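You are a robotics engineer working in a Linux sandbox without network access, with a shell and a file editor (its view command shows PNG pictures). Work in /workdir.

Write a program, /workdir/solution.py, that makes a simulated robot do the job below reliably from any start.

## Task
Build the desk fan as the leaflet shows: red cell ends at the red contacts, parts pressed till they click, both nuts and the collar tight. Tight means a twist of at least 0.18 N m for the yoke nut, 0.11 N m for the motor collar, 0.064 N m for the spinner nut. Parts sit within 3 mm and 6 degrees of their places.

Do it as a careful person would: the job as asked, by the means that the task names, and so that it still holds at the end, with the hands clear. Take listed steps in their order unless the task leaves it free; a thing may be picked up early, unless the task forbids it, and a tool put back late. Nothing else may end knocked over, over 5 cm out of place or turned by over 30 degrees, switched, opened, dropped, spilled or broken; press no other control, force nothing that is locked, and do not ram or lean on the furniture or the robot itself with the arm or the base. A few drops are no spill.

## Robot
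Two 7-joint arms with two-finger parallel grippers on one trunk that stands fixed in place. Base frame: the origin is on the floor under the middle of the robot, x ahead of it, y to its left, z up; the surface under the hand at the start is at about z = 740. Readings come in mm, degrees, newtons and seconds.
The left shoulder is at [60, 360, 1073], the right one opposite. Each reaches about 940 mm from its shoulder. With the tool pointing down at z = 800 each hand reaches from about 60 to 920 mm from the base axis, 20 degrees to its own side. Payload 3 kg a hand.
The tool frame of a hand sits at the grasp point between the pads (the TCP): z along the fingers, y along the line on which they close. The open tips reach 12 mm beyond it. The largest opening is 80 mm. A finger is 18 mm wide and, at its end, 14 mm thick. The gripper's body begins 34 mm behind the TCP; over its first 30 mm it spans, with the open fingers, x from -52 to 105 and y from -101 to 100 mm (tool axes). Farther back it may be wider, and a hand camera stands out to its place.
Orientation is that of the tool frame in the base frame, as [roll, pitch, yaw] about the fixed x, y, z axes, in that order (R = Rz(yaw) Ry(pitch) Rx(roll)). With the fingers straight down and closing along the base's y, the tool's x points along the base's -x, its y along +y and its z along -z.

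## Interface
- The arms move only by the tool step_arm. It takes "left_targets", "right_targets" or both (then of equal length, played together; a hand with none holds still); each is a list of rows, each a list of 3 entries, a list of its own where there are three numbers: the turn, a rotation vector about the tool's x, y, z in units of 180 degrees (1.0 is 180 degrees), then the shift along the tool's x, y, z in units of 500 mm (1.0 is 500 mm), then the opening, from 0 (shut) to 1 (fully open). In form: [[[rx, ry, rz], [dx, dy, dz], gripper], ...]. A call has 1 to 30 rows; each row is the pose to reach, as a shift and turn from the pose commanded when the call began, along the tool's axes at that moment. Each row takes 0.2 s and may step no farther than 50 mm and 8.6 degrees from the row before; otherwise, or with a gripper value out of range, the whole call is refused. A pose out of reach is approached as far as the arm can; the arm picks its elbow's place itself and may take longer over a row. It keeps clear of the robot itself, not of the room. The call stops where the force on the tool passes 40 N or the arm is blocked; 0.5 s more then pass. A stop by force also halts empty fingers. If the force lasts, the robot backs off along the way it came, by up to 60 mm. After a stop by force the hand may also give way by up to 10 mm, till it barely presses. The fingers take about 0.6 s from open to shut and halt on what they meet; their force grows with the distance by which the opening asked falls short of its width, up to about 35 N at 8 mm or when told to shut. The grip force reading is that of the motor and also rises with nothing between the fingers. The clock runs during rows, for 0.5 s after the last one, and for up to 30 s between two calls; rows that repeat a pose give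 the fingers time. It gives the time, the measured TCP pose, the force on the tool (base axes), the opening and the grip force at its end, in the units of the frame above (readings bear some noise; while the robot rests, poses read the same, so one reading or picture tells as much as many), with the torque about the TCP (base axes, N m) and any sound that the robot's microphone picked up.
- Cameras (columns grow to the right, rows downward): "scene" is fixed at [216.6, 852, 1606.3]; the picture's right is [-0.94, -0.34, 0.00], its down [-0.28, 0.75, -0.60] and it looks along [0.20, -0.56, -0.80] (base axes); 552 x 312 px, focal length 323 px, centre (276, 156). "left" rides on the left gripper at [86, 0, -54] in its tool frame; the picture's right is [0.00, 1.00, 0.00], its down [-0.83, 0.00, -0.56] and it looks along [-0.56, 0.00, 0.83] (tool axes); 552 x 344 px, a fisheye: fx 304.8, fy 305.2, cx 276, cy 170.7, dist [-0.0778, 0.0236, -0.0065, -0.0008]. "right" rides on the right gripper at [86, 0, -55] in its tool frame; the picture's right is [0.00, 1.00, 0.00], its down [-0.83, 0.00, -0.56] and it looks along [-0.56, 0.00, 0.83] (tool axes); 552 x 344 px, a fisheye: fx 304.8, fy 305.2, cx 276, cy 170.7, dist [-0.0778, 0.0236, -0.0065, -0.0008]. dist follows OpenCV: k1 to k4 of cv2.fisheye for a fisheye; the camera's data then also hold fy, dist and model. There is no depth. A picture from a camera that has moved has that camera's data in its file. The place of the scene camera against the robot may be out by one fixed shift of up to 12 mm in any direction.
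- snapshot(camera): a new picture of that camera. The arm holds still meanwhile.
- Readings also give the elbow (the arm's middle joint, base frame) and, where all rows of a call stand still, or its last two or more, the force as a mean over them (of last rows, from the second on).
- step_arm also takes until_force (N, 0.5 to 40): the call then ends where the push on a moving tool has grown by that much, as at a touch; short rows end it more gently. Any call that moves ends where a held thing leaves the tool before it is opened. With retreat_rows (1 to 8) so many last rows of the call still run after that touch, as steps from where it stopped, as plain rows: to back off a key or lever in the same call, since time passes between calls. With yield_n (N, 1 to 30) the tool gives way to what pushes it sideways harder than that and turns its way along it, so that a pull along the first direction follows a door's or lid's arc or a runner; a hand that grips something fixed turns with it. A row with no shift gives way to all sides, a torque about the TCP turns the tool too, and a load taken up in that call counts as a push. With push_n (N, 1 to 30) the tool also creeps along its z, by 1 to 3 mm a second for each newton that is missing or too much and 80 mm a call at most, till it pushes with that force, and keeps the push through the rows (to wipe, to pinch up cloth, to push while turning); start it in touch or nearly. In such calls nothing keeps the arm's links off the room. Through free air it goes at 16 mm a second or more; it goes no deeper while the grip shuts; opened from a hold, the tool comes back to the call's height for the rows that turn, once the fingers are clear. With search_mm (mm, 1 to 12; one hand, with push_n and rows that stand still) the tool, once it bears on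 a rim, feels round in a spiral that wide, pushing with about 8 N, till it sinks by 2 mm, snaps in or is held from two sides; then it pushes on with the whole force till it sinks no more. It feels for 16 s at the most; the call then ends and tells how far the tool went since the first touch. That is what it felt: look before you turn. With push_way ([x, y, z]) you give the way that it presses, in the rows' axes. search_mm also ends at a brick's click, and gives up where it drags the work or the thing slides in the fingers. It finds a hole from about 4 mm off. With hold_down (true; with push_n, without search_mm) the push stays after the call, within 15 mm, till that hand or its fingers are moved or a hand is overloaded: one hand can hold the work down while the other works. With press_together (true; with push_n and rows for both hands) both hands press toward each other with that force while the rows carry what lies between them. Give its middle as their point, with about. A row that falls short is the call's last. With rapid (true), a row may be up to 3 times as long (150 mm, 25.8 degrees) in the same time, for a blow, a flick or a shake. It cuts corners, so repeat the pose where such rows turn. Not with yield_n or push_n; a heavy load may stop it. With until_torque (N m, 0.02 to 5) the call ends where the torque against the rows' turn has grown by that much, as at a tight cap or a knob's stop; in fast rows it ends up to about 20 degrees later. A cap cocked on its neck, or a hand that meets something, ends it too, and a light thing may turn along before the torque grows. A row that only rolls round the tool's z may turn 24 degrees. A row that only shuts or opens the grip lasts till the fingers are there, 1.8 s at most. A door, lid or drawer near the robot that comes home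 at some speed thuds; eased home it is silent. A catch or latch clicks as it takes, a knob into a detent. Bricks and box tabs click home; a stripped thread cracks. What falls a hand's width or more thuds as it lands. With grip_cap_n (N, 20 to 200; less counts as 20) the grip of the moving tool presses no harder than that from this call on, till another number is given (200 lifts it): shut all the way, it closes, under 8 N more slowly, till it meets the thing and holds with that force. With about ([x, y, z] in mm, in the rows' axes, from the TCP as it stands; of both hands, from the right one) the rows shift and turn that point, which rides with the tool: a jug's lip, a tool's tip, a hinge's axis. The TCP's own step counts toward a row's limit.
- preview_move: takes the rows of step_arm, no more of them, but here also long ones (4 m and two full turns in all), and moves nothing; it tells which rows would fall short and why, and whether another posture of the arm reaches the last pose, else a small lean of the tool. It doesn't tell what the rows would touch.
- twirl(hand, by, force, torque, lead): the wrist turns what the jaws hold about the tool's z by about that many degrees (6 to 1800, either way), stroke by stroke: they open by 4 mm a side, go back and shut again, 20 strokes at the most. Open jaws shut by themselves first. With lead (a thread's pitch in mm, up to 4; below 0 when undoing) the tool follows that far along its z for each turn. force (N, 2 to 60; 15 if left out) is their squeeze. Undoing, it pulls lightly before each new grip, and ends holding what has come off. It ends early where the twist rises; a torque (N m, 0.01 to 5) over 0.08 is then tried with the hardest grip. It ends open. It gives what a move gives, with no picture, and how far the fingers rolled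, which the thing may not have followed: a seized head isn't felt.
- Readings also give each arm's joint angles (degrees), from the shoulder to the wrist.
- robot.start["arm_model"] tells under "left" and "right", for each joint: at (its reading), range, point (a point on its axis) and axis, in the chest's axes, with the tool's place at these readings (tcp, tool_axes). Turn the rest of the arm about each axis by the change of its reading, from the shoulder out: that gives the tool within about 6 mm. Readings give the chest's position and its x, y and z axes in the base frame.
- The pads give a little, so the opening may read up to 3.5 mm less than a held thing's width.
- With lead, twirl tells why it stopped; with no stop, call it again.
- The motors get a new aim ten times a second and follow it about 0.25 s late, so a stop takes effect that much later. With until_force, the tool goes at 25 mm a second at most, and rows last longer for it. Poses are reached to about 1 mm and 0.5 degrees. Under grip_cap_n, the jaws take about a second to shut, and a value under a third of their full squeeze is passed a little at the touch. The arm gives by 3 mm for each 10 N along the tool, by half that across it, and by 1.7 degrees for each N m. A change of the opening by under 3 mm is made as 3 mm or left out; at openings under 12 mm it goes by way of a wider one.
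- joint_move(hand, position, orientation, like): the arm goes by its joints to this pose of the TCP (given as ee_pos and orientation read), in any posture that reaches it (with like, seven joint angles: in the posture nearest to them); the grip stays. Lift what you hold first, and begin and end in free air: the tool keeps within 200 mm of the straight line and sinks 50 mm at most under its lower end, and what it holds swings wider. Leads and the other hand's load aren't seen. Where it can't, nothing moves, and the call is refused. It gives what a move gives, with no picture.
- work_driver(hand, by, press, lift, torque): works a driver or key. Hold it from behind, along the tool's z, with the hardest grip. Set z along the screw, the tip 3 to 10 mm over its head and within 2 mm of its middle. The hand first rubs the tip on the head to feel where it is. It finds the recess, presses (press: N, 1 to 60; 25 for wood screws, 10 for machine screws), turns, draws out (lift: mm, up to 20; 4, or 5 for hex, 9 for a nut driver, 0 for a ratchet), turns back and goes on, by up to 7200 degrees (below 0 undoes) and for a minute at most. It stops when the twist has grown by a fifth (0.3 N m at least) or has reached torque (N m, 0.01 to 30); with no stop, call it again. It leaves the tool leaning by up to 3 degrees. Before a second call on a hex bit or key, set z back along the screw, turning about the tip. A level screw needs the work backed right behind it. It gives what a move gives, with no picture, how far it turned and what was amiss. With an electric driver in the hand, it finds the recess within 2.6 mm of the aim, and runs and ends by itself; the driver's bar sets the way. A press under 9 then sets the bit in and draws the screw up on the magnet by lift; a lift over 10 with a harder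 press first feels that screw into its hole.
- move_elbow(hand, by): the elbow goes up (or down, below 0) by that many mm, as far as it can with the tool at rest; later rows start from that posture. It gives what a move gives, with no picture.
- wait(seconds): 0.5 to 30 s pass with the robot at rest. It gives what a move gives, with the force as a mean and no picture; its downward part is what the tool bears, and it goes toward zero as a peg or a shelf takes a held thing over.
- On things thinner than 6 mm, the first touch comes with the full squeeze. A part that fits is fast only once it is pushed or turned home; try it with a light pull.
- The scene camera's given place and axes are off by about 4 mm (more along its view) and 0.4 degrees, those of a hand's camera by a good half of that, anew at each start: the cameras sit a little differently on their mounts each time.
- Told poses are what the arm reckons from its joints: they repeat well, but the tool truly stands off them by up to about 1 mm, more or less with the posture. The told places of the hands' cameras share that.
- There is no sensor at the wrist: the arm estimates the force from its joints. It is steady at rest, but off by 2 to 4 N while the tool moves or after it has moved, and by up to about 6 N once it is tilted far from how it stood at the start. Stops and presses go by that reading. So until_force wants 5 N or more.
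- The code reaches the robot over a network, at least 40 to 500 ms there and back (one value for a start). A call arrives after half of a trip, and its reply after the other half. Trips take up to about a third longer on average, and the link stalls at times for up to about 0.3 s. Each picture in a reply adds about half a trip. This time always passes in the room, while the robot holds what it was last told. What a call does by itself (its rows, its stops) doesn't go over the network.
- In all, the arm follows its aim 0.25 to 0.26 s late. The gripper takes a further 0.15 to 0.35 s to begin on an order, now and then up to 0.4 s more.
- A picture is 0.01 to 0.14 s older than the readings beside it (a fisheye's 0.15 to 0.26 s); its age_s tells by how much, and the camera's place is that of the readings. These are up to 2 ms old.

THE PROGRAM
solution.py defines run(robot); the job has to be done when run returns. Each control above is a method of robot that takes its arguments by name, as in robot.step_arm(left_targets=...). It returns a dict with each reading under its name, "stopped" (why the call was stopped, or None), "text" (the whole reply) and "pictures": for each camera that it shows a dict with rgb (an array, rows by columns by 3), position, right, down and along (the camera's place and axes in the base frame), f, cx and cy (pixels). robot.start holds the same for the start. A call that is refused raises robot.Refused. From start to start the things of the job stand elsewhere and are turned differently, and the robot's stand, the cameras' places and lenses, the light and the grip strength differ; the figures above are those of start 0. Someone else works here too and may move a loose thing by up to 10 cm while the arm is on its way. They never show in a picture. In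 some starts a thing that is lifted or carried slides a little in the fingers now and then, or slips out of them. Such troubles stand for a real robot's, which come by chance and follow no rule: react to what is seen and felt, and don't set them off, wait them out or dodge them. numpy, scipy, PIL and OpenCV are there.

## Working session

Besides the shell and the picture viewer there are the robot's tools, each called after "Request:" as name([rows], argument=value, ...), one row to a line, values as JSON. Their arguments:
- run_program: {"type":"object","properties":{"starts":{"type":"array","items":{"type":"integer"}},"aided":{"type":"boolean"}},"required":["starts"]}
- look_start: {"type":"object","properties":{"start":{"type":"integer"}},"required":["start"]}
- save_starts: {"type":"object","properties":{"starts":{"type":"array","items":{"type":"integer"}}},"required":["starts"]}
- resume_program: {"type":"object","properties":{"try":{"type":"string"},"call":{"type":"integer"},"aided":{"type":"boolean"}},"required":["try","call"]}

Start 0 reads:
clock: 0.0
left_ee_pos: [528.5, 291.9, 998.7]
left_orientation: [-180.0, 0.0, 179.9]
left_ft_force: [0.0, 0.0, 0.0]
left_torque: [0.0, 0.0, 0.0]
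left_gripper_width: 80.0
left_gripper_force: 0.1
left_joint angles: [4.8, -7.3, 3.4, 138.5, 0.6, 48.7, 7.7]
left_elbow: [100.8, 352.2, 1397.0]
right_ee_pos: [515.7, -115.2, 1047.5]
right_orientation: [179.9, 0.0, 179.9]
right_ft_force: [0.0, 0.0, 0.0]
right_torque: [0.0, 0.0, 0.0]
right_gripper_width: 80.0
right_gripper_force: 0.1
right_joint angles: [23.6, -3.7, 4.6, 126.5, 0.4, 57.1, 28.0]
right_elbow: [113.8, -329.0, 1394.1]
chest position: [0.1, -0.1, 1073.0]
chest axes: [[1.0, -0.0002, 0.0], [0.0002, 1.0, 0.0], [0.0, 0.0, 1.0]]
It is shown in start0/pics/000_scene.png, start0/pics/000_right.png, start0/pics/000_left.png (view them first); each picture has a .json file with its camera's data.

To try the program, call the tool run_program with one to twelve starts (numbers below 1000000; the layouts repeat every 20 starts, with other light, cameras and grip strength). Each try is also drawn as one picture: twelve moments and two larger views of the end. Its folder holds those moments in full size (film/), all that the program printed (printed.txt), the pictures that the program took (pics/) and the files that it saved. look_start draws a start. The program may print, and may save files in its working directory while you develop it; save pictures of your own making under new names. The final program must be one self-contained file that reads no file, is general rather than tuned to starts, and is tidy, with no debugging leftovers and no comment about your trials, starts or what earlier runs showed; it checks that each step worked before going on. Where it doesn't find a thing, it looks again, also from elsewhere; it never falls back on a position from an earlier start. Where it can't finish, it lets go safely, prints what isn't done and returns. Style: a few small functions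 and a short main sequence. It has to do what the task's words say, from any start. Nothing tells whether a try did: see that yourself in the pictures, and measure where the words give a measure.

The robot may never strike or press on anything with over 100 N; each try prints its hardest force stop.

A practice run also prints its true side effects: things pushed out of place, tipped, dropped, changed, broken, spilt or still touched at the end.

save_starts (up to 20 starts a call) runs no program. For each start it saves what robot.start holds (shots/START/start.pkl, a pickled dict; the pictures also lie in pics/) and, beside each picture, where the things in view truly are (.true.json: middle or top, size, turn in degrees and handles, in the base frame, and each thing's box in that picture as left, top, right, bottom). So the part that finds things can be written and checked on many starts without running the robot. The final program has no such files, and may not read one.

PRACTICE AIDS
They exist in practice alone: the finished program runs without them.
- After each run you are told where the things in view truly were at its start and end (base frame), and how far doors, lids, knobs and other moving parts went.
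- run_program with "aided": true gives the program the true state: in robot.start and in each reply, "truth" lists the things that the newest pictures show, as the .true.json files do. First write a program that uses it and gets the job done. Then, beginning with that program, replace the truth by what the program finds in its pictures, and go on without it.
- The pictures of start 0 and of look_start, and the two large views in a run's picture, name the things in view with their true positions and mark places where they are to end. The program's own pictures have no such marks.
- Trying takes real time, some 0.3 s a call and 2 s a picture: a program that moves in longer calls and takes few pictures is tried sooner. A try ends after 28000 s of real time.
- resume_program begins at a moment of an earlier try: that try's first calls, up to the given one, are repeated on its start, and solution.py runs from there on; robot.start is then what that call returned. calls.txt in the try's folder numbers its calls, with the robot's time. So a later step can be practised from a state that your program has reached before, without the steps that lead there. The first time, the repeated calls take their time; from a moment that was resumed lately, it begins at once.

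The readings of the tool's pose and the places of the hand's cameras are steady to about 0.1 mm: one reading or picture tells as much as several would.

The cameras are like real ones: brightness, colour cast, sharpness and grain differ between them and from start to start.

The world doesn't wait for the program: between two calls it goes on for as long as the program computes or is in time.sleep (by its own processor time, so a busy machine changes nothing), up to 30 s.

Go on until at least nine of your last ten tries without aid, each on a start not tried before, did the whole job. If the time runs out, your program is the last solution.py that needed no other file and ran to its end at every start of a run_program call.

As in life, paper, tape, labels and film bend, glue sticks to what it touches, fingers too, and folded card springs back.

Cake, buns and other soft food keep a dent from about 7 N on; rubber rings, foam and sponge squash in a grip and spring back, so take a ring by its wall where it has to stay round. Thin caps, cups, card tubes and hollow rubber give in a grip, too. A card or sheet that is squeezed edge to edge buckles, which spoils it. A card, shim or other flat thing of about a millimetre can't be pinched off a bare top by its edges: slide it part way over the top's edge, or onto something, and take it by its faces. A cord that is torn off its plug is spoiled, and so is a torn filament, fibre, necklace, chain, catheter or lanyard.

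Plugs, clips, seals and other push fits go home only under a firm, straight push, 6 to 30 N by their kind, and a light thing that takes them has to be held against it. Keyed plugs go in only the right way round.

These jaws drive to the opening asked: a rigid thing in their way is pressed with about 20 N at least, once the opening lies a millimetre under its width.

```bash
cd /workdir; ls -laR . | head -50; cat start0/pics/*.json; nproc; free -g; python3 -c "import cv2, scipy, numpy; print(cv2.__version__, scipy.__version__, numpy.__version__)"; pip list 2>/dev/null
```

```text
.:
total 16
drwxr-xr-x  4 agent agent 4096 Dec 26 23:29 .
drwxr-xr-x 22 root  root  4096 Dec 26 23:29 ..
drwxr-xr-x  2 agent agent 4096 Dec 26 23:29 pics
drwxr-xr-x  3 agent agent 4096 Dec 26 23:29 start0

./pics:
total 8
drwxr-xr-x 2 agent agent 4096 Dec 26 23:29 .
drwxr-xr-x 4 agent agent 4096 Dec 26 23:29 ..

./start0:
total 12
drwxr-xr-x 3 agent agent 4096 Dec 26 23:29 .
drwxr-xr-x 4 agent agent 4096 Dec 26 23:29 ..
drwxr-xr-x 2 agent agent 4096 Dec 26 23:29 pics

./start0/pics:
total 916
drwxr-xr-x 2 agent agent   4096 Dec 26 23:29 .
drwxr-xr-x 3 agent agent   4096 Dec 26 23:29 ..
-rw-r--r-- 1 agent agent    271 Jan  1  1970 000_left.json
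-rw-r--r-- 1 agent agent 321091 Jan  1  1970 000_left.png
-rw-r--r-- 1 agent agent    273 Jan  1  1970 000_right.json
-rw-r--r-- 1 agent agent 304187 Jan  1  1970 000_right.png
-rw-r--r-- 1 agent agent    195 Jan  1  1970 000_scene.json
-rw-r--r-- 1 agent agent 283909 Jan  1  1970 000_scene.png
{"position": [442.6, 292.5, 1052.9], "right": [0.0024, 1.0, -0.0009], "down": [0.8265, -0.0015, 0.563], "along": [0.563, -0.0021, -0.8265], "f": 304.8, "cx": 276.0, "cy": 170.7, "fy": 305.2, "dist": [-0.0778, 0.0236, -0.0065, -0.0008], "model": "fisheye", "age_s": 0.253}{"position": [430.1, -115.1, 1102.6], "right": [0.0035, 1.0, 0.0006], "down": [0.8267, -0.0032, 0.5626], "along": [0.5626, -0.0015, -0.8267], "f": 304.8, "cx": 276.0, "cy": 170.7, "fy": 305.2, "dist": [-0.0778, 0.0236, -0.0065, -0.0008], "model": "fisheye", "age_s": 0.252}{"position": [216.6, 852.0, 1606.3], "right": [-0.9394, -0.3429, 0.0], "down": [-0.275, 0.7534, -0.5972], "along": [0.2048, -0.561, -0.8021], "f": 323.0, "cx": 276.0, "cy": 156.0, "age_s": 0.102}2
               total        used        free      shared  buff/cache   available
Mem:               3           0           3           0           0           3
Swap:              0           0           0
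4.12.0 1.16.1 2.3.5
```

View /workdir/start0/pics/000_scene.png

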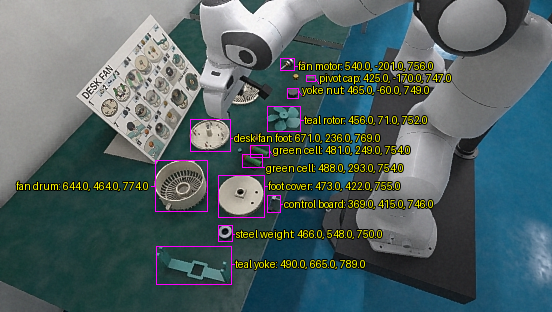

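View /workdir/start0/pics/000_right.png

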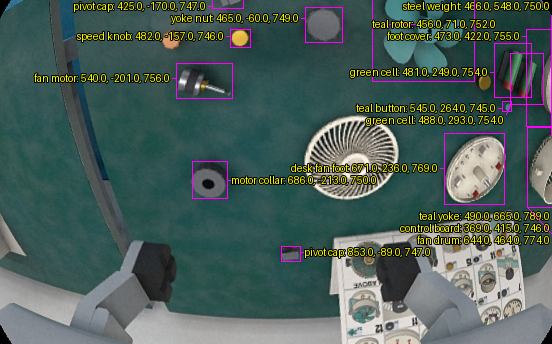

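View /workdir/start0/pics/000_left.png

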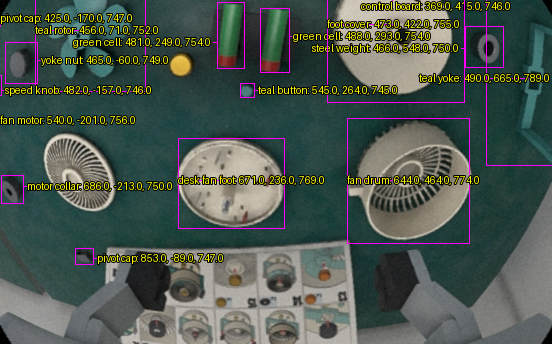

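Request:
save_starts(starts=[0,1,2,3,4,5,6,7,8,9,10,11,12,13,14,15,16,17,18,19])

```text
shots/0: start.pkl, pics/000_scene.true.json, pics/000_right.true.json, pics/000_left.true.json
shots/1: start.pkl, pics/000_scene.true.json, pics/000_right.true.json, pics/000_left.true.json
shots/2: start.pkl, pics/000_scene.true.json, pics/000_right.true.json, pics/000_left.true.json
shots/3: start.pkl, pics/000_scene.true.json, pics/000_right.true.json, pics/000_left.true.json
shots/4: start.pkl, pics/000_scene.true.json, pics/000_right.true.json, pics/000_left.true.json
shots/5: start.pkl, pics/000_scene.true.json, pics/000_right.true.json, pics/000_left.true.json
shots/6: start.pkl, pics/000_scene.true.json, pics/000_right.true.json, pics/000_left.true.json
shots/7: start.pkl, pics/000_scene.true.json, pics/000_right.true.json, pics/000_left.true.json
shots/8: start.pkl, pics/000_scene.true.json, pics/000_right.true.json, pics/000_left.true.json
shots/9: start.pkl, pics/000_scene.true.json, pics/000_right.true.json, pics/000_left.true.json
shots/10: start.pkl, pics/000_scene.true.json, pics/000_right.true.json, pics/000_left.true.json
shots/11: start.pkl, pics/000_scene.true.json, pics/000_right.true.json, pics/000_left.true.json
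shots/12: start.pkl, pics/000_scene.true.json, pics/000_right.true.json, pics/000_left.true.json
shots/13: start.pkl, pics/000_scene.true.json, pics/000_right.true.json, pics/000_left.true.json
shots/14: start.pkl, pics/000_scene.true.json, pics/000_right.true.json, pics/000_left.true.json
shots/15: start.pkl, pics/000_scene.true.json, pics/000_right.true.json, pics/000_left.true.json
shots/16: start.pkl, pics/000_scene.true.json, pics/000_right.true.json, pics/000_left.true.json
shots/17: start.pkl, pics/000_scene.true.json, pics/000_right.true.json, pics/000_left.true.json
shots/18: start.pkl, pics/000_scene.true.json, pics/000_right.true.json, pics/000_left.true.json
shots/19: start.pkl, pics/000_scene.true.json, pics/000_right.true.json, pics/000_left.true.json
```

```bash
cd /workdir; ls shots/0 shots/0/pics; python3 -c "
import json,pickle
d=json.load(open('shots/0/pics/000_scene.true.json'))
print(type(d))
for x in (d if isinstance(d,list) else d.items()): print(x)
s=pickle.load(open('shots/0/start.pkl','rb'))
for k,v in s.items():
    if k!='pictures': print(k,':',v)
"
```

```text
shots/0:
pics
start.pkl

shots/0/pics:
000_left.json
000_left.png
000_left.true.json
000_right.json
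000_right.png
000_right.true.json
000_scene.json
000_scene.png
000_scene.true.json
<class 'dict'>
('time_s', 0.0)
('things', [{'name': 'desk fan foot', 'centre': [671.0, 236.0, 769.0], 'size': [136.0, 136.0, 58.0], 'yaw': -29.0, 'tilt': 0, 'foot_top_z': [740.0, 798.0], 'box': [190, 119, 230, 151]}, {'name': 'steel weight', 'centre': [466.0, 548.0, 750.0], 'size': [37.0, 37.0, 20.0], 'yaw': -88.0, 'tilt': 0, 'foot_top_z': [740.0, 760.0], 'box': [218, 225, 232, 241]}, {'name': 'teal yoke', 'centre': [490.0, 665.0, 789.0], 'size': [172.0, 42.0, 98.0], 'yaw': -174.0, 'tilt': 0, 'foot_top_z': [740.0, 838.0], 'box': [156, 246, 231, 284]}, {'name': 'teal rotor', 'centre': [456.0, 71.0, 752.0], 'size': [119.0, 118.0, 24.0], 'yaw': -137.0, 'tilt': 0, 'foot_top_z': [740.0, 764.0], 'box': [267, 106, 300, 131]}, {'name': 'green cell', 'centre': [488.0, 293.0, 754.0], 'size': [18.0, 65.0, 18.0], 'yaw': -99.0, 'tilt': 8, 'foot_top_z': [744.0, 765.0], 'box': [242, 154, 262, 167]}, {'name': 'green cell', 'centre': [481.0, 249.0, 754.0], 'size': [18.0, 65.0, 18.0], 'yaw': -99.0, 'tilt': 8, 'foot_top_z': [744.0, 765.0], 'box': [250, 145, 269, 157]}, {'name': 'control board', 'centre': [369.0, 415.0, 746.0], 'size': [54.0, 16.0, 27.0], 'yaw': -86.0, 'tilt': 101, 'foot_top_z': [735.0, 756.0], 'box': [267, 195, 280, 212]}, {'name': 'foot cover', 'centre': [473.0, 422.0, 755.0], 'size': [136.0, 136.0, 29.0], 'yaw': -87.0, 'tilt': 0, 'foot_top_z': [740.0, 769.0], 'box': [218, 175, 264, 217]}, {'name': 'teal button', 'centre': [545.0, 264.0, 745.0], 'size': [13.0, 13.0, 10.0], 'yaw': -16.0, 'tilt': 0, 'foot_top_z': [740.0, 750.0]}, {'name': 'speed knob', 'centre': [482.0, -157.0, 746.0], 'size': [21.0, 21.0, 13.0], 'yaw': -42.0, 'tilt': 0, 'foot_top_z': [740.0, 753.0]}, {'name': 'yoke nut', 'centre':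 [465.0, -60.0, 749.0], 'size': [41.0, 41.0, 18.0], 'yaw': -65.0, 'tilt': 0, 'foot_top_z': [740.0, 758.0], 'box': [287, 88, 298, 98]}, {'name': 'fan drum', 'centre': [644.0, 464.0, 774.0], 'size': [173.0, 140.0, 69.0], 'yaw': -86.0, 'tilt': 0, 'foot_top_z': [740.0, 809.0], 'box': [155, 160, 207, 211]}, {'name': 'pivot cap', 'centre': [425.0, -170.0, 747.0], 'size': [14.0, 31.0, 22.0], 'yaw': -72.0, 'tilt': 90, 'foot_top_z': [740.0, 754.0], 'box': [306, 75, 315, 81]}, {'name': 'pivot cap', 'centre': [853.0, -89.0, 747.0], 'size': [14.0, 31.0, 22.0], 'yaw': 9.0, 'tilt': 90, 'foot_top_z': [740.0, 754.0]}, {'name': 'fan motor', 'centre': [540.0, -201.0, 756.0], 'size': [32.0, 32.0, 65.0], 'yaw': 69.0, 'tilt': 90, 'foot_top_z': [740.0, 772.0], 'box': [280, 58, 294, 70]}, {'name': 'motor collar', 'centre': [686.0, -213.0, 750.0], 'size': [52.0, 52.0, 21.0], 'yaw': 22.0, 'tilt': 0, 'foot_top_z': [740.0, 761.0]}])
stopped : None
text : clock: 0.0
left_ee_pos: [528.5, 291.9, 998.7]
left_orientation: [-180.0, 0.0, 179.9]
left_ft_force: [0.0, 0.0, 0.0]
left_torque: [0.0, 0.0, 0.0]
left_gripper_width: 80.0
left_gripper_force: 0.1
left_joint angles: [4.8, -7.3, 3.4, 138.5, 0.6, 48.7, 7.7]
left_elbow: [100.8, 352.2, 1397.0]
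right_ee_pos: [515.7, -115.2, 1047.5]
right_orientation: [179.9, 0.0, 179.9]
right_ft_force: [0.0, 0.0, 0.0]
right_torque: [0.0, 0.0, 0.0]
right_gripper_width: 80.0
right_gripper_force: 0.1
right_joint angles: [23.6, -3.7, 4.6, 126.5, 0.4, 57.1, 28.0]
right_elbow: [113.8, -329.0, 1394.1]
chest position: [0.1, -0.1, 1073.0]
chest axes: [[1.0, -0.0002, 0.0], [0.0002, 1.0, 0.0], [0.0, 0.0, 1.0]]
clock : 0.0
left_ee_pos : [528.5, 291.9, 998.7]
left_orientation : [-180.0, 0.0, 179.9]
left_ft_force : [0.0, 0.0, 0.0]
left_torque : [0.0, 0.0, 0.0]
left_gripper_width : 80.0
left_gripper_force : 0.1
left_joint angles : [4.8, -7.3, 3.4, 138.5, 0.6, 48.7, 7.7]
left_elbow : [100.8, 352.2, 1397.0]
right_ee_pos : [515.7, -115.2, 1047.5]
right_orientation : [179.9, 0.0, 179.9]
right_ft_force : [0.0, 0.0, 0.0]
right_torque : [0.0, 0.0, 0.0]
right_gripper_width : 80.0
right_gripper_force : 0.1
right_joint angles : [23.6, -3.7, 4.6, 126.5, 0.4, 57.1, 28.0]
right_elbow : [113.8, -329.0, 1394.1]
chest position : [0.1, -0.1, 1073.0]
chest axes : [[1.0, -0.0002, 0.0], [0.0002, 1.0, 0.0], [0.0, 0.0, 1.0]]
arm_model : {'left': {'at': [4.82, -7.26, 3.39, 138.51, 0.6, 48.7, 7.74], 'range': [[-164.0, 164.0], [-99.0, 99.0], [-164.0, 164.0], [6.0, 174.0], [-164.0, 164.0], [-33.0, 179.0], [-209.0, 119.0]], 'point': [[60.0, 360.0, 0.0], [60.0, 360.0, 0.0], [20.2, 363.4, 313.5], [101.2, 351.6, 323.9], [441.0, 304.2, 132.7], [441.0, 304.2, 132.7], [528.2, 292.2, 25.7]], 'axis': [[0.0, 0.0, -1.0], [0.0841, 0.9965, 0.0], [0.1259, -0.0106, -0.992], [0.1424, 0.9898, 0.0075], [-0.7448, 0.1022, 0.6594], [0.1355, 0.9908, -0.0004], [-0.0007, 0.0005, 1.0]], 'slides': [False, False, False, False, False, False, False], 'tcp': [528.3, 292.1, -74.3], 'tool_axes': [[-1.0, 0.0008, -0.0007], [0.0008, 1.0, -0.0005], [0.0007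, -0.0005, -1.0]]}, 'right': {'at': [23.6, -3.67, 4.58, 126.54, 0.4, 57.08, 28.03], 'range': [[-164.0, 164.0], [-99.0, 99.0], [-164.0, 164.0], [6.0, 174.0], [-164.0, 164.0], [-33.0, 179.0], [-209.0, 119.0]], 'point': [[60.0, -360.0, 0.0], [60.0, -360.0, 0.0], [41.5, -368.1, 315.4], [114.0, -329.2, 320.6], [438.2, -156.5, 181.4], [438.2, -156.5, 181.4], [515.9, -115.1, 74.5]], 'axis': [[0.0, 0.0, 1.0], [-0.4003, 0.9164, 0.0], [-0.0587, -0.0256, 0.998], [-0.472, 0.8816, -0.0051], [0.7417, 0.3939, -0.5429], [-0.4687, 0.8834, 0.0007], [0.0003, 0.001, -1.0]], 'slides': [False, False, False, False, False, False, False], 'tcp': [516.0, -115.0, -25.5], 'tool_axes': [[-1.0, 0.0015, -0.0003], [0.0015, 1.0, 0.001], [0.0003, 0.001, -1.0]]}}
```

```bash
cd /workdir; mkdir -p v; cat > tools.py <<'E'
import cv2, numpy as np, json, pickle, sys
def load(s): return pickle.load(open(f'shots/{s}/start.pkl','rb'))
def sheet(ims, cols, name, scale=1):
    ims=[cv2.resize(i,None,fx=scale,fy=scale,interpolation=cv2.INTER_CUBIC) if scale!=1 else i for i in ims]
    h=max(i.shape[0] for i in ims); w=max(i.shape[1] for i in ims)
    rows=(len(ims)+cols-1)//cols
    o=np.zeros((rows*h,cols*w,3),np.uint8)
    for k,i in enumerate(ims):
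        r,c=divmod(k,cols); o[r*h:r*h+i.shape[0],c*w:c*w+i.shape[1]]=i
    cv2.imwrite(name,o[:,:,::-1])
E
python3 -c "
from tools import *
ims=[load(s)['pictures']['scene']['rgb'] for s in range(12)]
sheet(ims,3,'v/a.png')
print(load(0)['pictures']['left'].keys())
"
python3 - <<'E'
import json
for s in range(20):
    d={}
    for c in ['scene','left','right']:
        for t in json.load(open(f'/workdir/shots/{s}/pics/000_{c}.true.json'))['things']:
            d[(t['name'],tuple(t['centre']))]=t
    print(s,len(d),'; '.join(f"{k[0]} {int(k[1][0])},{int(k[1][1])}" for k in sorted(d)) if s<6 else '')
E
```

```text
dict_keys(['position', 'right', 'down', 'along', 'f', 'cx', 'cy', 'fy', 'dist', 'model', 'age_s', 'rgb'])
0 16 control board 369,415; desk fan foot 671,236; fan drum 644,464; fan motor 540,-201; foot cover 473,422; green cell 481,249; green cell 488,293; motor collar 686,-213; pivot cap 425,-170; pivot cap 853,-89; speed knob 482,-157; steel weight 466,548; teal button 545,264; teal rotor 456,71; teal yoke 490,665; yoke nut 465,-60
1 16 control board 305,197; desk fan foot 532,109; fan drum 560,326; fan motor 725,-122; foot cover 364,338; green cell 402,211; green cell 403,167; motor collar 543,-336; pivot cap 594,-246; pivot cap 645,-203; speed knob 356,89; steel weight 312,521; teal button 649,185; teal rotor 359,-51; teal yoke 580,492; yoke nut 423,-165
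2 16 control board 495,130; desk fan foot 665,184; fan drum 691,386; fan motor 464,-230; foot cover 506,386; green cell 455,251; green cell 469,209; motor collar 661,-171; pivot cap 618,-268; pivot cap 756,-152; speed knob 473,-98; steel weight 479,553; teal button 792,151; teal rotor 515,-3; teal yoke 697,544; yoke nut 554,-121
3 16 control board 266,-133; desk fan foot 504,164; fan drum 499,368; fan motor 655,-118; foot cover 301,405; green cell 316,241; green cell 331,200; motor collar 450,-135; pivot cap 441,-301; pivot cap 505,-119; speed knob 290,-224; steel weight 302,548; teal button 330,134; teal rotor 347,-25; teal yoke 458,582; yoke nut 376,-171
4 16 control board 224,164; desk fan foot 467,168; fan drum 527,376; fan motor 628,-290; foot cover 339,454; green cell 296,220; green cell 306,263; motor collar 456,-144; pivot cap 247,-230; pivot cap 351,-278; speed knob 298,-205; steel weight 284,614; teal button 360,201; teal rotor 277,32; teal yoke 526,613; yoke nut 347,-129
5 16 control board 492,107; desk fan foot 624,113; fan drum 635,307; fan motor 659,-340; foot cover 470,335; green cell 415,170; green cell 428,212; motor collar 591,-186; pivot cap 594,-255; pivot cap 681,-259; speed knob 458,35; steel weight 419,497; teal button 382,49; teal rotor 494,-66; teal yoke 562,504; yoke nut 511,-230
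6 16 
7 16 
8 16 
9 16 
10 16 
11 16 
12 16 
13 16 
14 16 
15 16 
16 16 
17 16 
18 16 
19 16 
```

View /workdir/v/a.png

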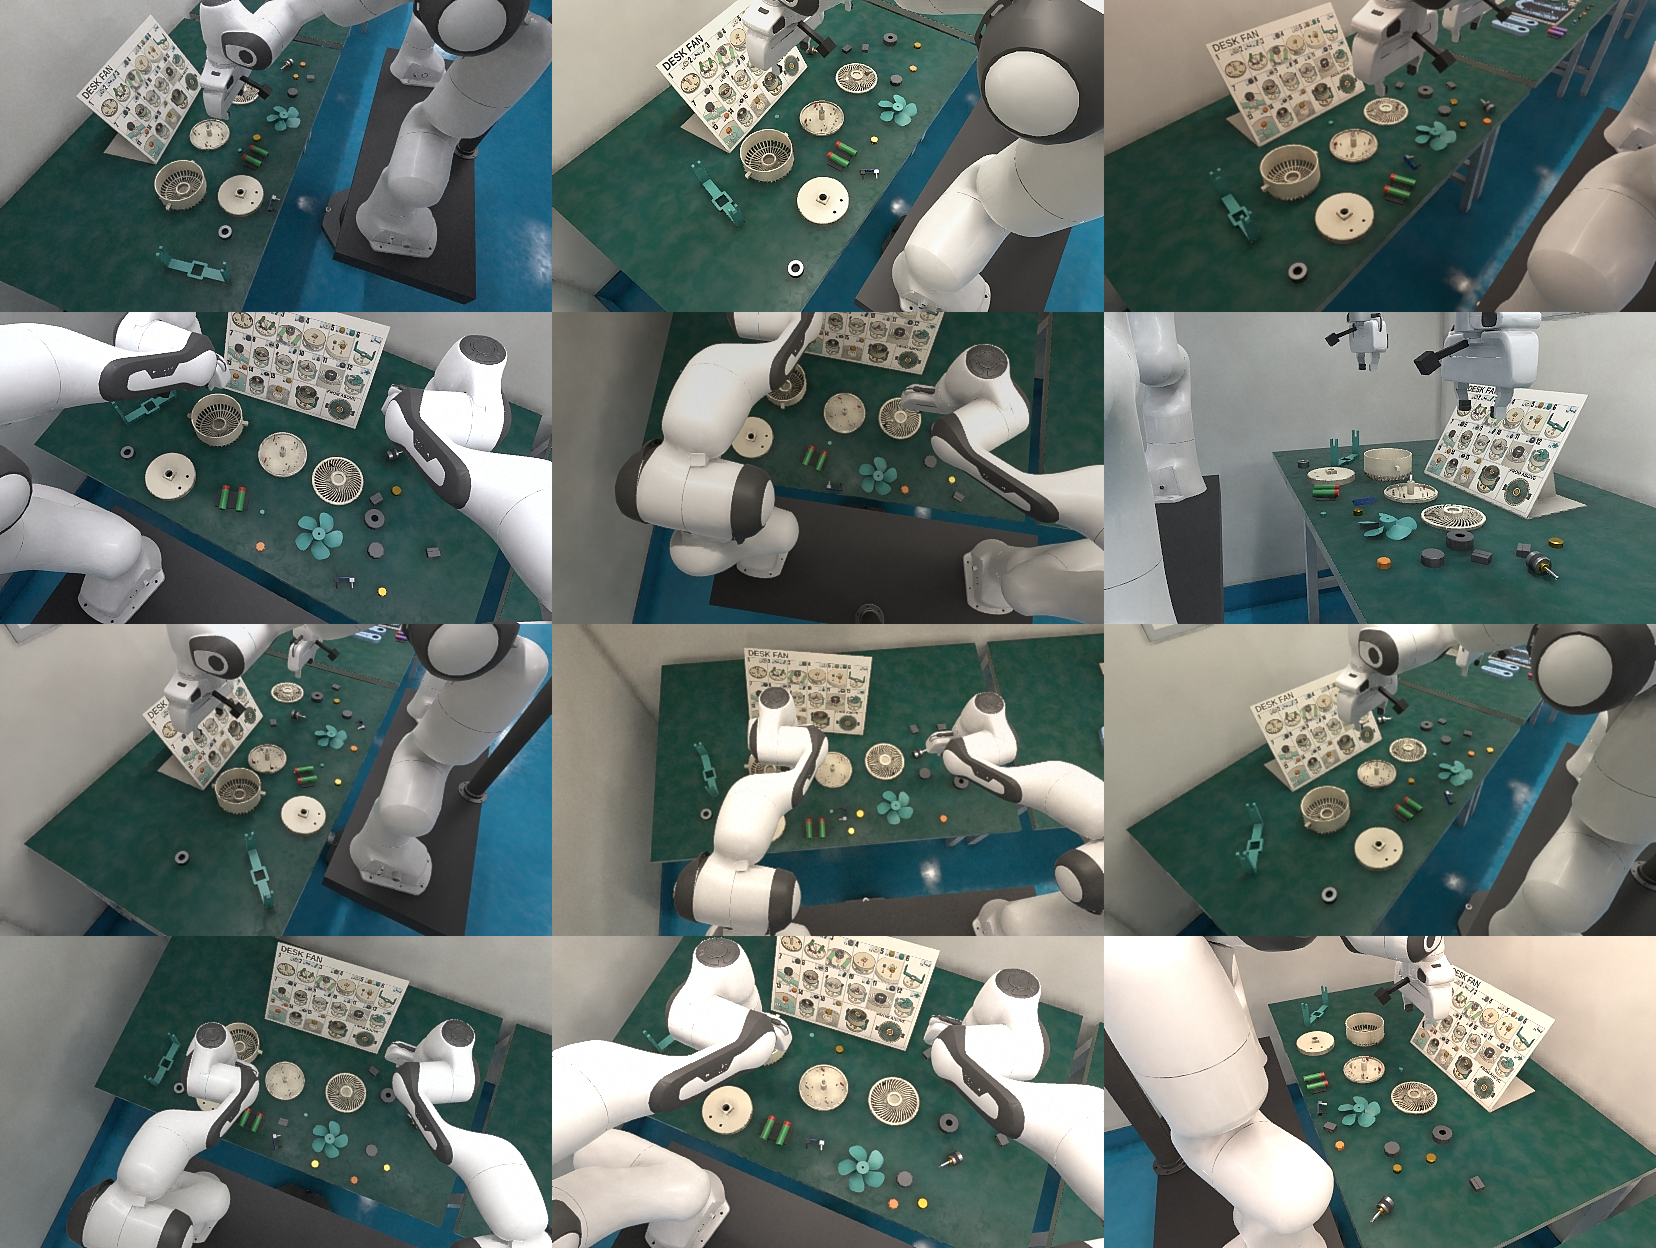

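Request:
look_start(start=3)

```text
clock: 0.0
left_ee_pos: [475.4, 388.8, 1004.3]
left_orientation: [180.0, 0.0, -180.0]
left_ft_force: [0.0, 0.0, 0.0]
left_torque: [0.0, 0.0, 0.0]
left_gripper_width: 80.1
left_gripper_force: 0.1
left_joint angles: [-4.2, -17.5, 0.2, 148.2, 0.1, 49.3, -4.1]
left_elbow: [44.1, 358.0, 1399.0]
right_ee_pos: [576.0, -132.4, 1014.2]
right_orientation: [-180.0, 0.0, -180.0]
right_ft_force: [0.0, 0.0, 0.0]
right_torque: [0.0, 0.0, 0.0]
right_gripper_width: 80.1
right_gripper_force: 0.0
right_joint angles: [18.4, 6.2, 5.5, 119.5, -0.8, 54.3, 24.3]
right_elbow: [166.9, -315.9, 1378.0]
chest position: [0.0, -0.1, 1072.9]
chest axes: [[1.0, -0.0002, 0.0], [0.0002, 1.0, 0.0], [0.0, 0.0, 1.0]]
pictures: runs/002_start3/pics/000_scene.png, runs/002_start3/pics/000_right.png, runs/002_start3/pics/000_left.png
```

```bash
cd /workdir; python3 - <<'E'
import json,pickle
import numpy as np
for s in range(20):
    d={}
    for c in ['scene','left','right']:
        for t in json.load(open(f'/workdir/shots/{s}/pics/000_{c}.true.json'))['things']:
            d[(t['name'],tuple(t['centre']))]=t
    st=pickle.load(open(f'shots/{s}/start.pkl','rb'))
    f=[t for t in d.values() if t['name']=='desk fan foot'][0]
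    P=np.array([t['centre'] for t in d.values()])
    cell=[t for t in d.values() if t['name']=='green cell']
    print(s,f['centre'],f['yaw'],f['foot_top_z'],'x',P[:,0].min(),P[:,0].max(),'y',P[:,1].min(),P[:,1].max(),st['left_ee_pos'],st['right_ee_pos'],[ (c['yaw'],c['tilt']) for c in cell], st['pictures']['left']['f'])
E
```

```text
0 [671.0, 236.0, 769.0] -29.0 [740.0, 798.0] x 369.0 853.0 y -213.0 665.0 [528.5, 291.9, 998.7] [515.7, -115.2, 1047.5] [(-99.0, 8), (-99.0, 8)] 304.8
1 [532.0, 109.0, 769.0] -79.0 [740.0, 798.0] x 305.0 725.0 y -336.0 521.0 [521.2, 230.2, 1079.9] [587.7, -152.8, 993.6] [(-88.0, 8), (-88.0, 8)] 304.8
2 [665.0, 184.0, 769.0] -93.0 [740.0, 798.0] x 455.0 792.0 y -268.0 553.0 [461.6, 259.7, 1079.3] [525.2, -120.6, 1024.2] [(-72.0, 8), (-72.0, 8)] 304.8
3 [504.0, 164.0, 769.0] 8.0 [740.0, 798.0] x 266.0 655.0 y -301.0 582.0 [475.4, 388.8, 1004.3] [576.0, -132.4, 1014.2] [(-69.0, 8), (-69.0, 8)] 304.8
4 [467.0, 168.0, 769.0] -106.0 [740.0, 798.0] x 224.0 628.0 y -290.0 614.0 [566.1, 368.7, 1054.1] [406.1, -58.7, 1057.6] [(-104.0, 8), (-104.0, 8)] 304.8
5 [624.0, 113.0, 769.0] -109.0 [740.0, 798.0] x 382.0 681.0 y -340.0 504.0 [557.8, 255.2, 1061.4] [564.1, -269.4, 1014.3] [(-107.0, 8), (-107.0, 8)] 304.8
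6 [507.0, 186.0, 769.0] 4.0 [740.0, 798.0] x 244.0 578.0 y -334.0 633.0 [558.5, 385.4, 1052.8] [483.2, -43.4, 995.0] [(-51.0, 8), (-51.0, 8)] 304.8
7 [623.0, 126.0, 769.0] -176.0 [740.0, 798.0] x 394.0 758.0 y -320.0 572.0 [589.4, 269.6, 1031.6] [554.9, -239.5, 991.0] [(-93.0, 8), (-93.0, 8)] 304.8
8 [661.0, 115.0, 769.0] -64.0 [740.0, 798.0] x 395.0 831.0 y -312.0 567.0 [604.0, 216.5, 1055.7] [525.2, -239.3, 1049.3] [(-97.0, 8), (-97.0, 8)] 304.8
9 [517.0, 248.0, 769.0] 174.0 [740.0, 798.0] x 310.0 663.0 y -206.0 659.0 [420.3, 400.2, 986.7] [604.7, -106.0, 1041.9] [(-91.0, 8), (-91.0, 8)] 304.8
10 [461.0, 177.0, 769.0] -106.0 [740.0, 798.0] x 281.0 676.0 y -319.0 635.0 [404.4, 326.8, 1025.1] [552.0, -124.2, 1000.5] [(-87.0, 8), (-87.0, 8)] 304.8
11 [416.0, 151.0, 769.0] -77.0 [740.0, 798.0] x 236.0 529.0 y -365.0 568.0 [589.2, 314.5, 1075.8] [482.2, -54.9, 1041.6] [(-93.0, 8), (-93.0, 8)] 304.8
12 [503.0, 230.0, 769.0] -86.0 [740.0, 798.0] x 309.0 713.0 y -208.0 677.0 [472.0, 511.1, 977.9] [513.7, -38.5, 984.8] [(-103.0, 8), (-103.0, 8)] 304.8
13 [594.0, 274.0, 769.0] -99.0 [740.0, 798.0] x 335.0 675.0 y -187.0 728.0 [386.7, 411.4, 1069.6] [634.6, 24.7, 1041.1] [(-95.0, 8), (-95.0, 8)] 304.8
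14 [609.0, 132.0, 769.0] -92.0 [740.0, 798.0] x 394.0 772.0 y -276.0 576.0 [596.6, 342.5, 1061.7] [671.0, -183.7, 1076.2] [(-86.0, 8), (-86.0, 8)] 304.8
15 [458.0, 132.0, 769.0] 133.0 [740.0, 798.0] x 239.0 719.0 y -262.0 576.0 [496.5, 276.2, 1023.1] [687.8, -123.4, 1022.5] [(-85.0, 8), (-85.0, 8)] 304.8
16 [447.0, 128.0, 769.0] -172.0 [740.0, 798.0] x 245.0 640.0 y -248.0 564.0 [448.1, 297.2, 1068.6] [513.0, -101.1, 1030.8] [(-86.0, 8), (-86.0, 8)] 304.8
17 [548.0, 63.0, 769.0] 144.0 [740.0, 798.0] x 300.0 708.0 y -390.0 497.0 [555.9, 109.1, 1029.8] [449.5, -266.3, 1082.4] [(-86.0, 8), (-86.0, 8)] 304.8
18 [489.0, 176.0, 769.0] -43.0 [740.0, 798.0] x 227.0 680.0 y -248.0 622.0 [462.8, 245.5, 982.2] [525.9, -93.5, 1013.6] [(-116.0, 8), (-116.0, 8)] 304.8
19 [579.0, 133.0, 769.0] -154.0 [740.0, 798.0] x 329.0 779.0 y -307.0 563.0 [566.3, 115.5, 978.9] [439.0, -307.4, 1013.5] [(-88.0, 8), (-88.0, 8)] 304.8
```

View /workdir/runs/002_start3/pics/000_scene.png

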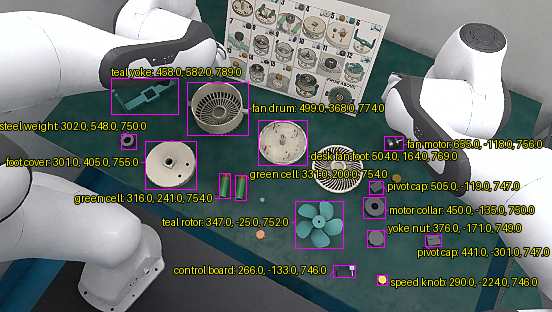

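```bash
cd /workdir; cat > lib0.py <<'E'
import numpy as np, cv2
from scipy.spatial.transform import Rotation as Rot
def Rz(a): return Rot.from_euler('z',a,degrees=True).as_matrix()
def Ry(a): return Rot.from_euler('y',a,degrees=True).as_matrix()
def Rx(a): return Rot.from_euler('x',a,degrees=True).as_matrix()
DOWN=np.diag([-1.,1,-1])
def ray(pic,uv):
    uv=np.atleast_2d(np.array(uv,float))
    if 'dist' in pic:
        K=np.array([[pic['f'],0,pic['cx']],[0,pic['fy'],pic['cy']],[0,0,1]])
        n=cv2.fisheye.undistortPoints(uv[None],K,np.array(pic['dist'],float))[0]
    else:
        n=(uv-[pic['cx'],pic['cy']])/pic['f']
    d=n[:,:1]*np.array(pic['right'])+n[:,1:]*np.array(pic['down'])+np.array(pic['along'])
    return d/np.linalg.norm(d,axis=1,keepdims=True)
def onz(pic,uv,z):
    d=ray(pic,uv);p=np.array(pic['position'])
    return p+d*((z-p[2])/d[:,2:])
def proj(pic,P):
    P=np.asarray(P,float)-pic['position']
    x,y,z=P@np.array(pic['right']),P@np.array(pic['down']),P@np.array(pic['along'])
    if 'dist' in pic:
        r=np.hypot(x,y)+1e-9;t=np.arctan2(r,z);k=pic['dist'];t2=t*t
        s=t*(1+t2*(k[0]+t2*(k[1]+t2*(k[2]+t2*k[3]))))/r
        return np.stack([pic['cx']+pic['f']*x*s,pic['cy']+pic['fy']*y*s],-1)
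    return np.stack([pic['cx']+pic['f']*x/z,pic['cy']+pic['f']*y/z],-1)
E
python3 - <<'E'
from tools import *
from lib0 import *
s=load(3)
sheet([s['pictures'][c]['rgb'] for c in ['left','right','scene']],2,'v/a.png',1.5)
print(onz(s['pictures']['scene'],[[224,68],[368,115]],745))
print(s['pictures']['scene']['position'])
E
```

```text
[[626.31554347 437.53314142 745.        ]
 [685.74246038 -14.73615055 745.        ]]
[  57.7  -49.3 1807.7]
```

View /workdir/v/a.png

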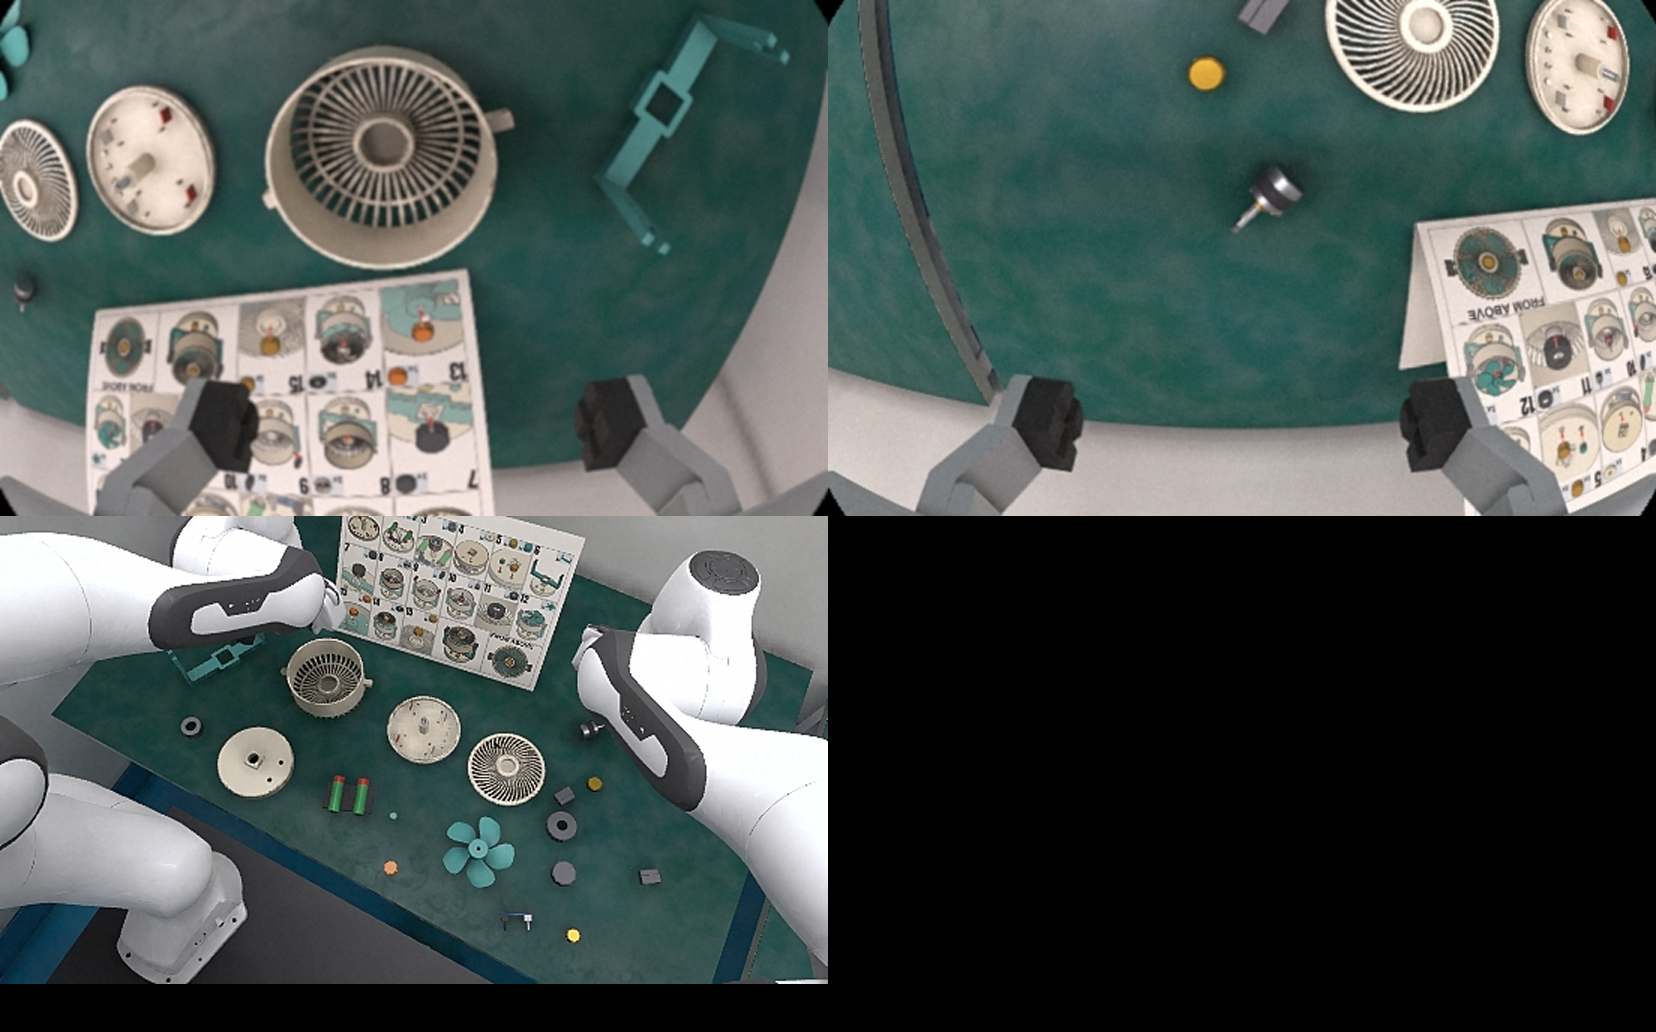

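```bash
cd /workdir; python3 - <<'E'
from tools import *
from lib0 import *
s=load(3);P=s['pictures']
print(onz(P['left'],np.array([[97,310],[468,269]])/1.5,742))
print(onz(P['right'],np.array([[1417-828,222]])/1.5,742))
def tri(l):
    A=np.zeros((3,3));b=np.zeros(3)
    for pic,uv in l:
        d=ray(pic,uv)[0];M=np.eye(3)-np.outer(d,d);A+=M;b+=M@np.array(pic['position'])
    return np.linalg.solve(A,b)
print(tri([(P['right'],np.array([1417-828,222])/1.5),(P['scene'],np.array([533,690-516])/1.5),(P['left'],np.array([97,310])/1.5)]))
print(tri([(P['right'],np.array([1492-828,358])/1.5),(P['scene'],np.array([533,620-516])/1.5)]))
print(tri([(P['right'],np.array([1487-828,262])/1.5),(P['scene'],np.array([510,661-516])/1.5)]))
E
cat >> lib0.py <<'E'

class Arm:
    def __init__(s,robot,side):
        s.r=robot;s.side=side;s.last=robot.start
        s.sync(robot.start); s.g=min(1,robot.start[side+'_gripper_width']/80)
    def sync(s,rep):
        s.p=np.array(rep[s.side+'_ee_pos'],float)
        s.R=Rot.from_euler('xyz',rep[s.side+'_orientation'],degrees=True).as_matrix()
    def meas(s):
        rep=s.last
        return np.array(rep[s.side+'_ee_pos'],float),Rot.from_euler('xyz',rep[s.side+'_orientation'],degrees=True).as_matrix()
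    def play(s,poses,**kw):
        for i in range(0,len(poses),30):
            rows=[[list(Rot.from_matrix(s.R.T@R).as_rotvec()/np.pi),list(s.R.T@(p-s.p)/500),g] for p,R,g in poses[i:i+30]]
            rep=s.r.step_arm(**{s.side+'_targets':rows},**kw)
            s.last=rep
            s.p,s.R,s.g=poses[i:i+30][-1]
            if rep['stopped']:
                print('STOP',rep['stopped']); s.sync(rep);break
        return rep
    def line(s,p,R=None,g=None,step=40,turn=8,p0=None,R0=None):
        p0=s.p if p0 is None else p0;R0=s.R if R0 is None else R0
        p=np.array(p,float);R=R0 if R is None else R;g=s.g if g is None else g
        rv=Rot.from_matrix(R0.T@R).as_rotvec()
        n=int(max(1,np.ceil(np.linalg.norm(p-p0)/step),np.ceil(np.degrees(np.linalg.norm(rv))/turn)))
        return [(p0+(p-p0)*k/n,R0@Rot.from_rotvec(rv*k/n).as_matrix(),g) for k in range(1,n+1)]
    def go(s,p,R=None,g=None,step=40,turn=8,**kw):
        return s.play(s.line(p,R,g,step,turn),**kw)
    def snap(s):
        return s.r.snapshot(camera=s.side)['pictures'][s.side]
CAM=np.array([86,0,-54.5])
ALONG=np.array([-.5626,0,.8267])
E
cat > solution.py <<'E'
import sys; sys.path.insert(0,'/workdir')
exec(open('/workdir/lib0.py').read())
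import pickle
def run(robot):
    L=Arm(robot,'left');R=Arm(robot,'right')
    rep=R.go([450,-350,1050])
    print(rep.keys(), rep['text'], rep['pictures'].keys())
    rep=L.go([480,200,1000],Ry(-20)@DOWN)
    print(rep['text'])
    rep=robot.snapshot(camera='left');print(rep['text'])
E
```

```text
[[680.07991975  14.45471987 742.        ]
 [617.13412756 435.27234122 742.        ]]
[[676.21723533  21.0808087  742.        ]]
[672.40660659  18.51156389 744.64924292]
[733.23489238  68.29851662 856.48977864]
[683.07350638  77.38329403 786.16111444]
```

Request:
run_program(starts=[3])

```text
start 3: the program ran to its end; ended at 4 s after 3 calls; force stops 0; side effects: none; picture: runs/003_start3/film.png
truly, at the start (base frame, mm): desk fan foot middle [504.0, 164.0, 769.0], turned 8.0 degrees; steel weight middle [302.0, 548.0, 750.0], turned -128.0 degrees; teal yoke middle [458.0, 582.0, 789.0], turned 154.0 degrees; teal rotor middle [347.0, -25.0, 752.0], turned -89.0 degrees; green cell middle [316.0, 241.0, 754.0], turned -69.0 degrees; green cell middle [331.0, 200.0, 754.0], turned -69.0 degrees; control board middle [266.0, -133.0, 746.0], turned -60.0 degrees; foot cover middle [301.0, 405.0, 755.0], turned 1.0 degrees; teal button middle [330.0, 134.0, 745.0], turned 76.0 degrees; speed knob middle [290.0, -224.0, 746.0], turned -161.0 degrees; yoke nut middle [376.0, -171.0, 749.0], turned -21.0 degrees; fan drum middle [499.0, 368.0, 774.0], turned -71.0 degrees; pivot cap middle [441.0, -301.0, 747.0], turned 33.0 degrees; pivot cap middle [505.0, -119.0, 747.0], turned -121.0 degrees; fan motor middle [655.0, -118.0, 756.0], turned -43.0 degrees; motor collar middle [450.0, -135.0, 750.0], turned -90.0 degrees
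truly, at the end (base frame, mm): desk fan foot middle [504.0, 164.0, 769.0], turned 8.0 degrees; teal yoke middle [458.0, 582.0, 789.0], turned 154.0 degrees; teal rotor middle [347.0, -25.0, 752.0], turned -89.0 degrees; green cell middle [316.0, 241.0, 754.0], turned -69.0 degrees; green cell middle [331.0, 200.0, 754.0], turned -69.0 degrees; control board middle [266.0, -133.0, 746.0], turned -60.0 degrees; foot cover middle [301.0, 405.0, 755.0], turned 1.0 degrees; teal button middle [330.0, 134.0, 745.0], turned 76.0 degrees; speed knob middle [290.0, -224.0, 746.0], turned -161.0 degrees; yoke nut middle [376.0, -171.0, 749.0], turned -21.0 degrees; fan drum middle [499.0, 368.0, 774.0], turned -71.0 degrees; pivot cap middle [441.0, -301.0, 747.0], turned 33.0 degrees; pivot cap middle [505.0, -119.0, 747.0], turned -121.0 degrees; fan motor middle [655.0, -118.0, 756.0], turned -43.0 degrees; motor collar middle [450.0, -135.0, 750.0], turned -90.0 degrees; spinner nut middle [247.0, 93.0, 746.0], turned 68.0 degrees
dict_keys(['stopped', 'text', 'clock', 'left_ee_pos', 'left_orientation', 'left_ft_force', 'left_torque', 'left_gripper_width', 'left_gripper_force', 'left_joint angles', 'left_elbow', 'right_ee_pos', 'right_orientation', 'right_ft_force', 'right_torque', 'right_gripper_width', 'right_gripper_force', 'right_joint angles', 'right_elbow', "right joints allow a turn about the tool's z of", 'chest position', 'chest axes', 'pictures']) clock: 2.0
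left_ee_pos: [475.5, 388.8, 1004.2]
left_orientation: [180.0, -0.1, -180.0]
left_ft_force: [0.0, 0.7, 0.2]
left_torque: [-0.17, 0.02, 0.03]
left_gripper_width: 80.1
left_gripper_force: 0.0
left_joint angles: [-4.2, -17.5, 0.2, 148.2, 0.1, 49.4, -4.1]
left_elbow: [44.0, 359.2, 1398.9]
right_ee_pos: [449.9, -349.9, 1049.4]
right_orientation: [179.9, 0.1, -180.0]
right_ft_force: [-1.5, 1.6, -0.8]
right_torque: [-0.07, -0.11, 0.1]
right_gripper_width: 80.1
right_gripper_force: 0.0
right_joint angles: [7.8, -26.6, -6.1, 148.9, -3.1, 57.5, 3.9]
right_elbow: [-6.0, -378.0, 1392.1]
right joints allow a turn about the tool's z of: [170.0, -260.0]
chest position: [0.1, -0.0, 1072.9]
chest axes: [[1.0, -0.0001, -0.0001], [0.0001, 1.0, -0.0001], [0.0001, 0.0001, 1.0]] dict_keys([])
clock: 3.6
left_ee_pos: [479.3, 200.0, 999.6]
left_orientation: [179.9, 20.0, -180.0]
left_ft_force: [-1.3, 1.0, -0.8]
left_torque: [0.08, -0.09, 0.03]
left_gripper_width: 80.1
left_gripper_force: 0.1
left_joint angles: [1.7, -19.0, 21.4, 156.0, -2.6, 23.3, 25.4]
left_elbow: [28.9, 331.1, 1397.1]
right_ee_pos: [450.4, -349.4, 1049.7]
right_orientation: [-180.0, 0.0, -180.0]
right_ft_force: [-1.8, -0.2, -0.6]
right_torque: [0.02, -0.13, 0.0]
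right_gripper_width: 80.1
right_gripper_force: 0.1
right_joint angles: [7.7, -26.4, -6.0, 148.7, -3.2, 57.6, 4.1]
right_elbow: [-6.0, -378.0, 1392.1]
left joints allow a turn about the tool's z of: [280.0, -140.0]
chest position: [0.0, -0.1, 1072.9]
chest axes: [[1.0, 0.0, 0.0], [0.0, 1.0, 0.0], [0.0, 0.0, 1.0]]
taken
```

```bash
cd /workdir; cat > solution.py <<'E'
exec(open('/workdir/lib0.py').read())
import pickle
def run(robot):
    L=Arm(robot,'left');R=Arm(robot,'right')
    R.go([450,-350,1050])
    O=np.array([617,435,742.]);u=np.array([57,-416,0.]);u/=np.linalg.norm(u)
    n=np.array([-u[1],u[0],0]);v=.5*n+np.array([0,0,.866])
    yaw=np.degrees(np.arctan2(n[1],n[0]))
    pics=[]
    for row,(h,t) in enumerate([(215,24),(135,24),(50,14)]):
        Rt=Rz(yaw)@Ry(-t)@DOWN
        xs=[45+66*k for k in range(6)]
        for x in (xs if row%2==0 else xs[::-1]):
            T=O+u*x+v*h
            c=T-Rt@ALONG*135
            rep=L.go(c-Rt@CAM,Rt)
            pics.append(L.snap())
    pickle.dump(pics,open('leaf.pkl','wb'))
    L.go(L.p+[-60,0,100])
E
```

```text
(no output)
```

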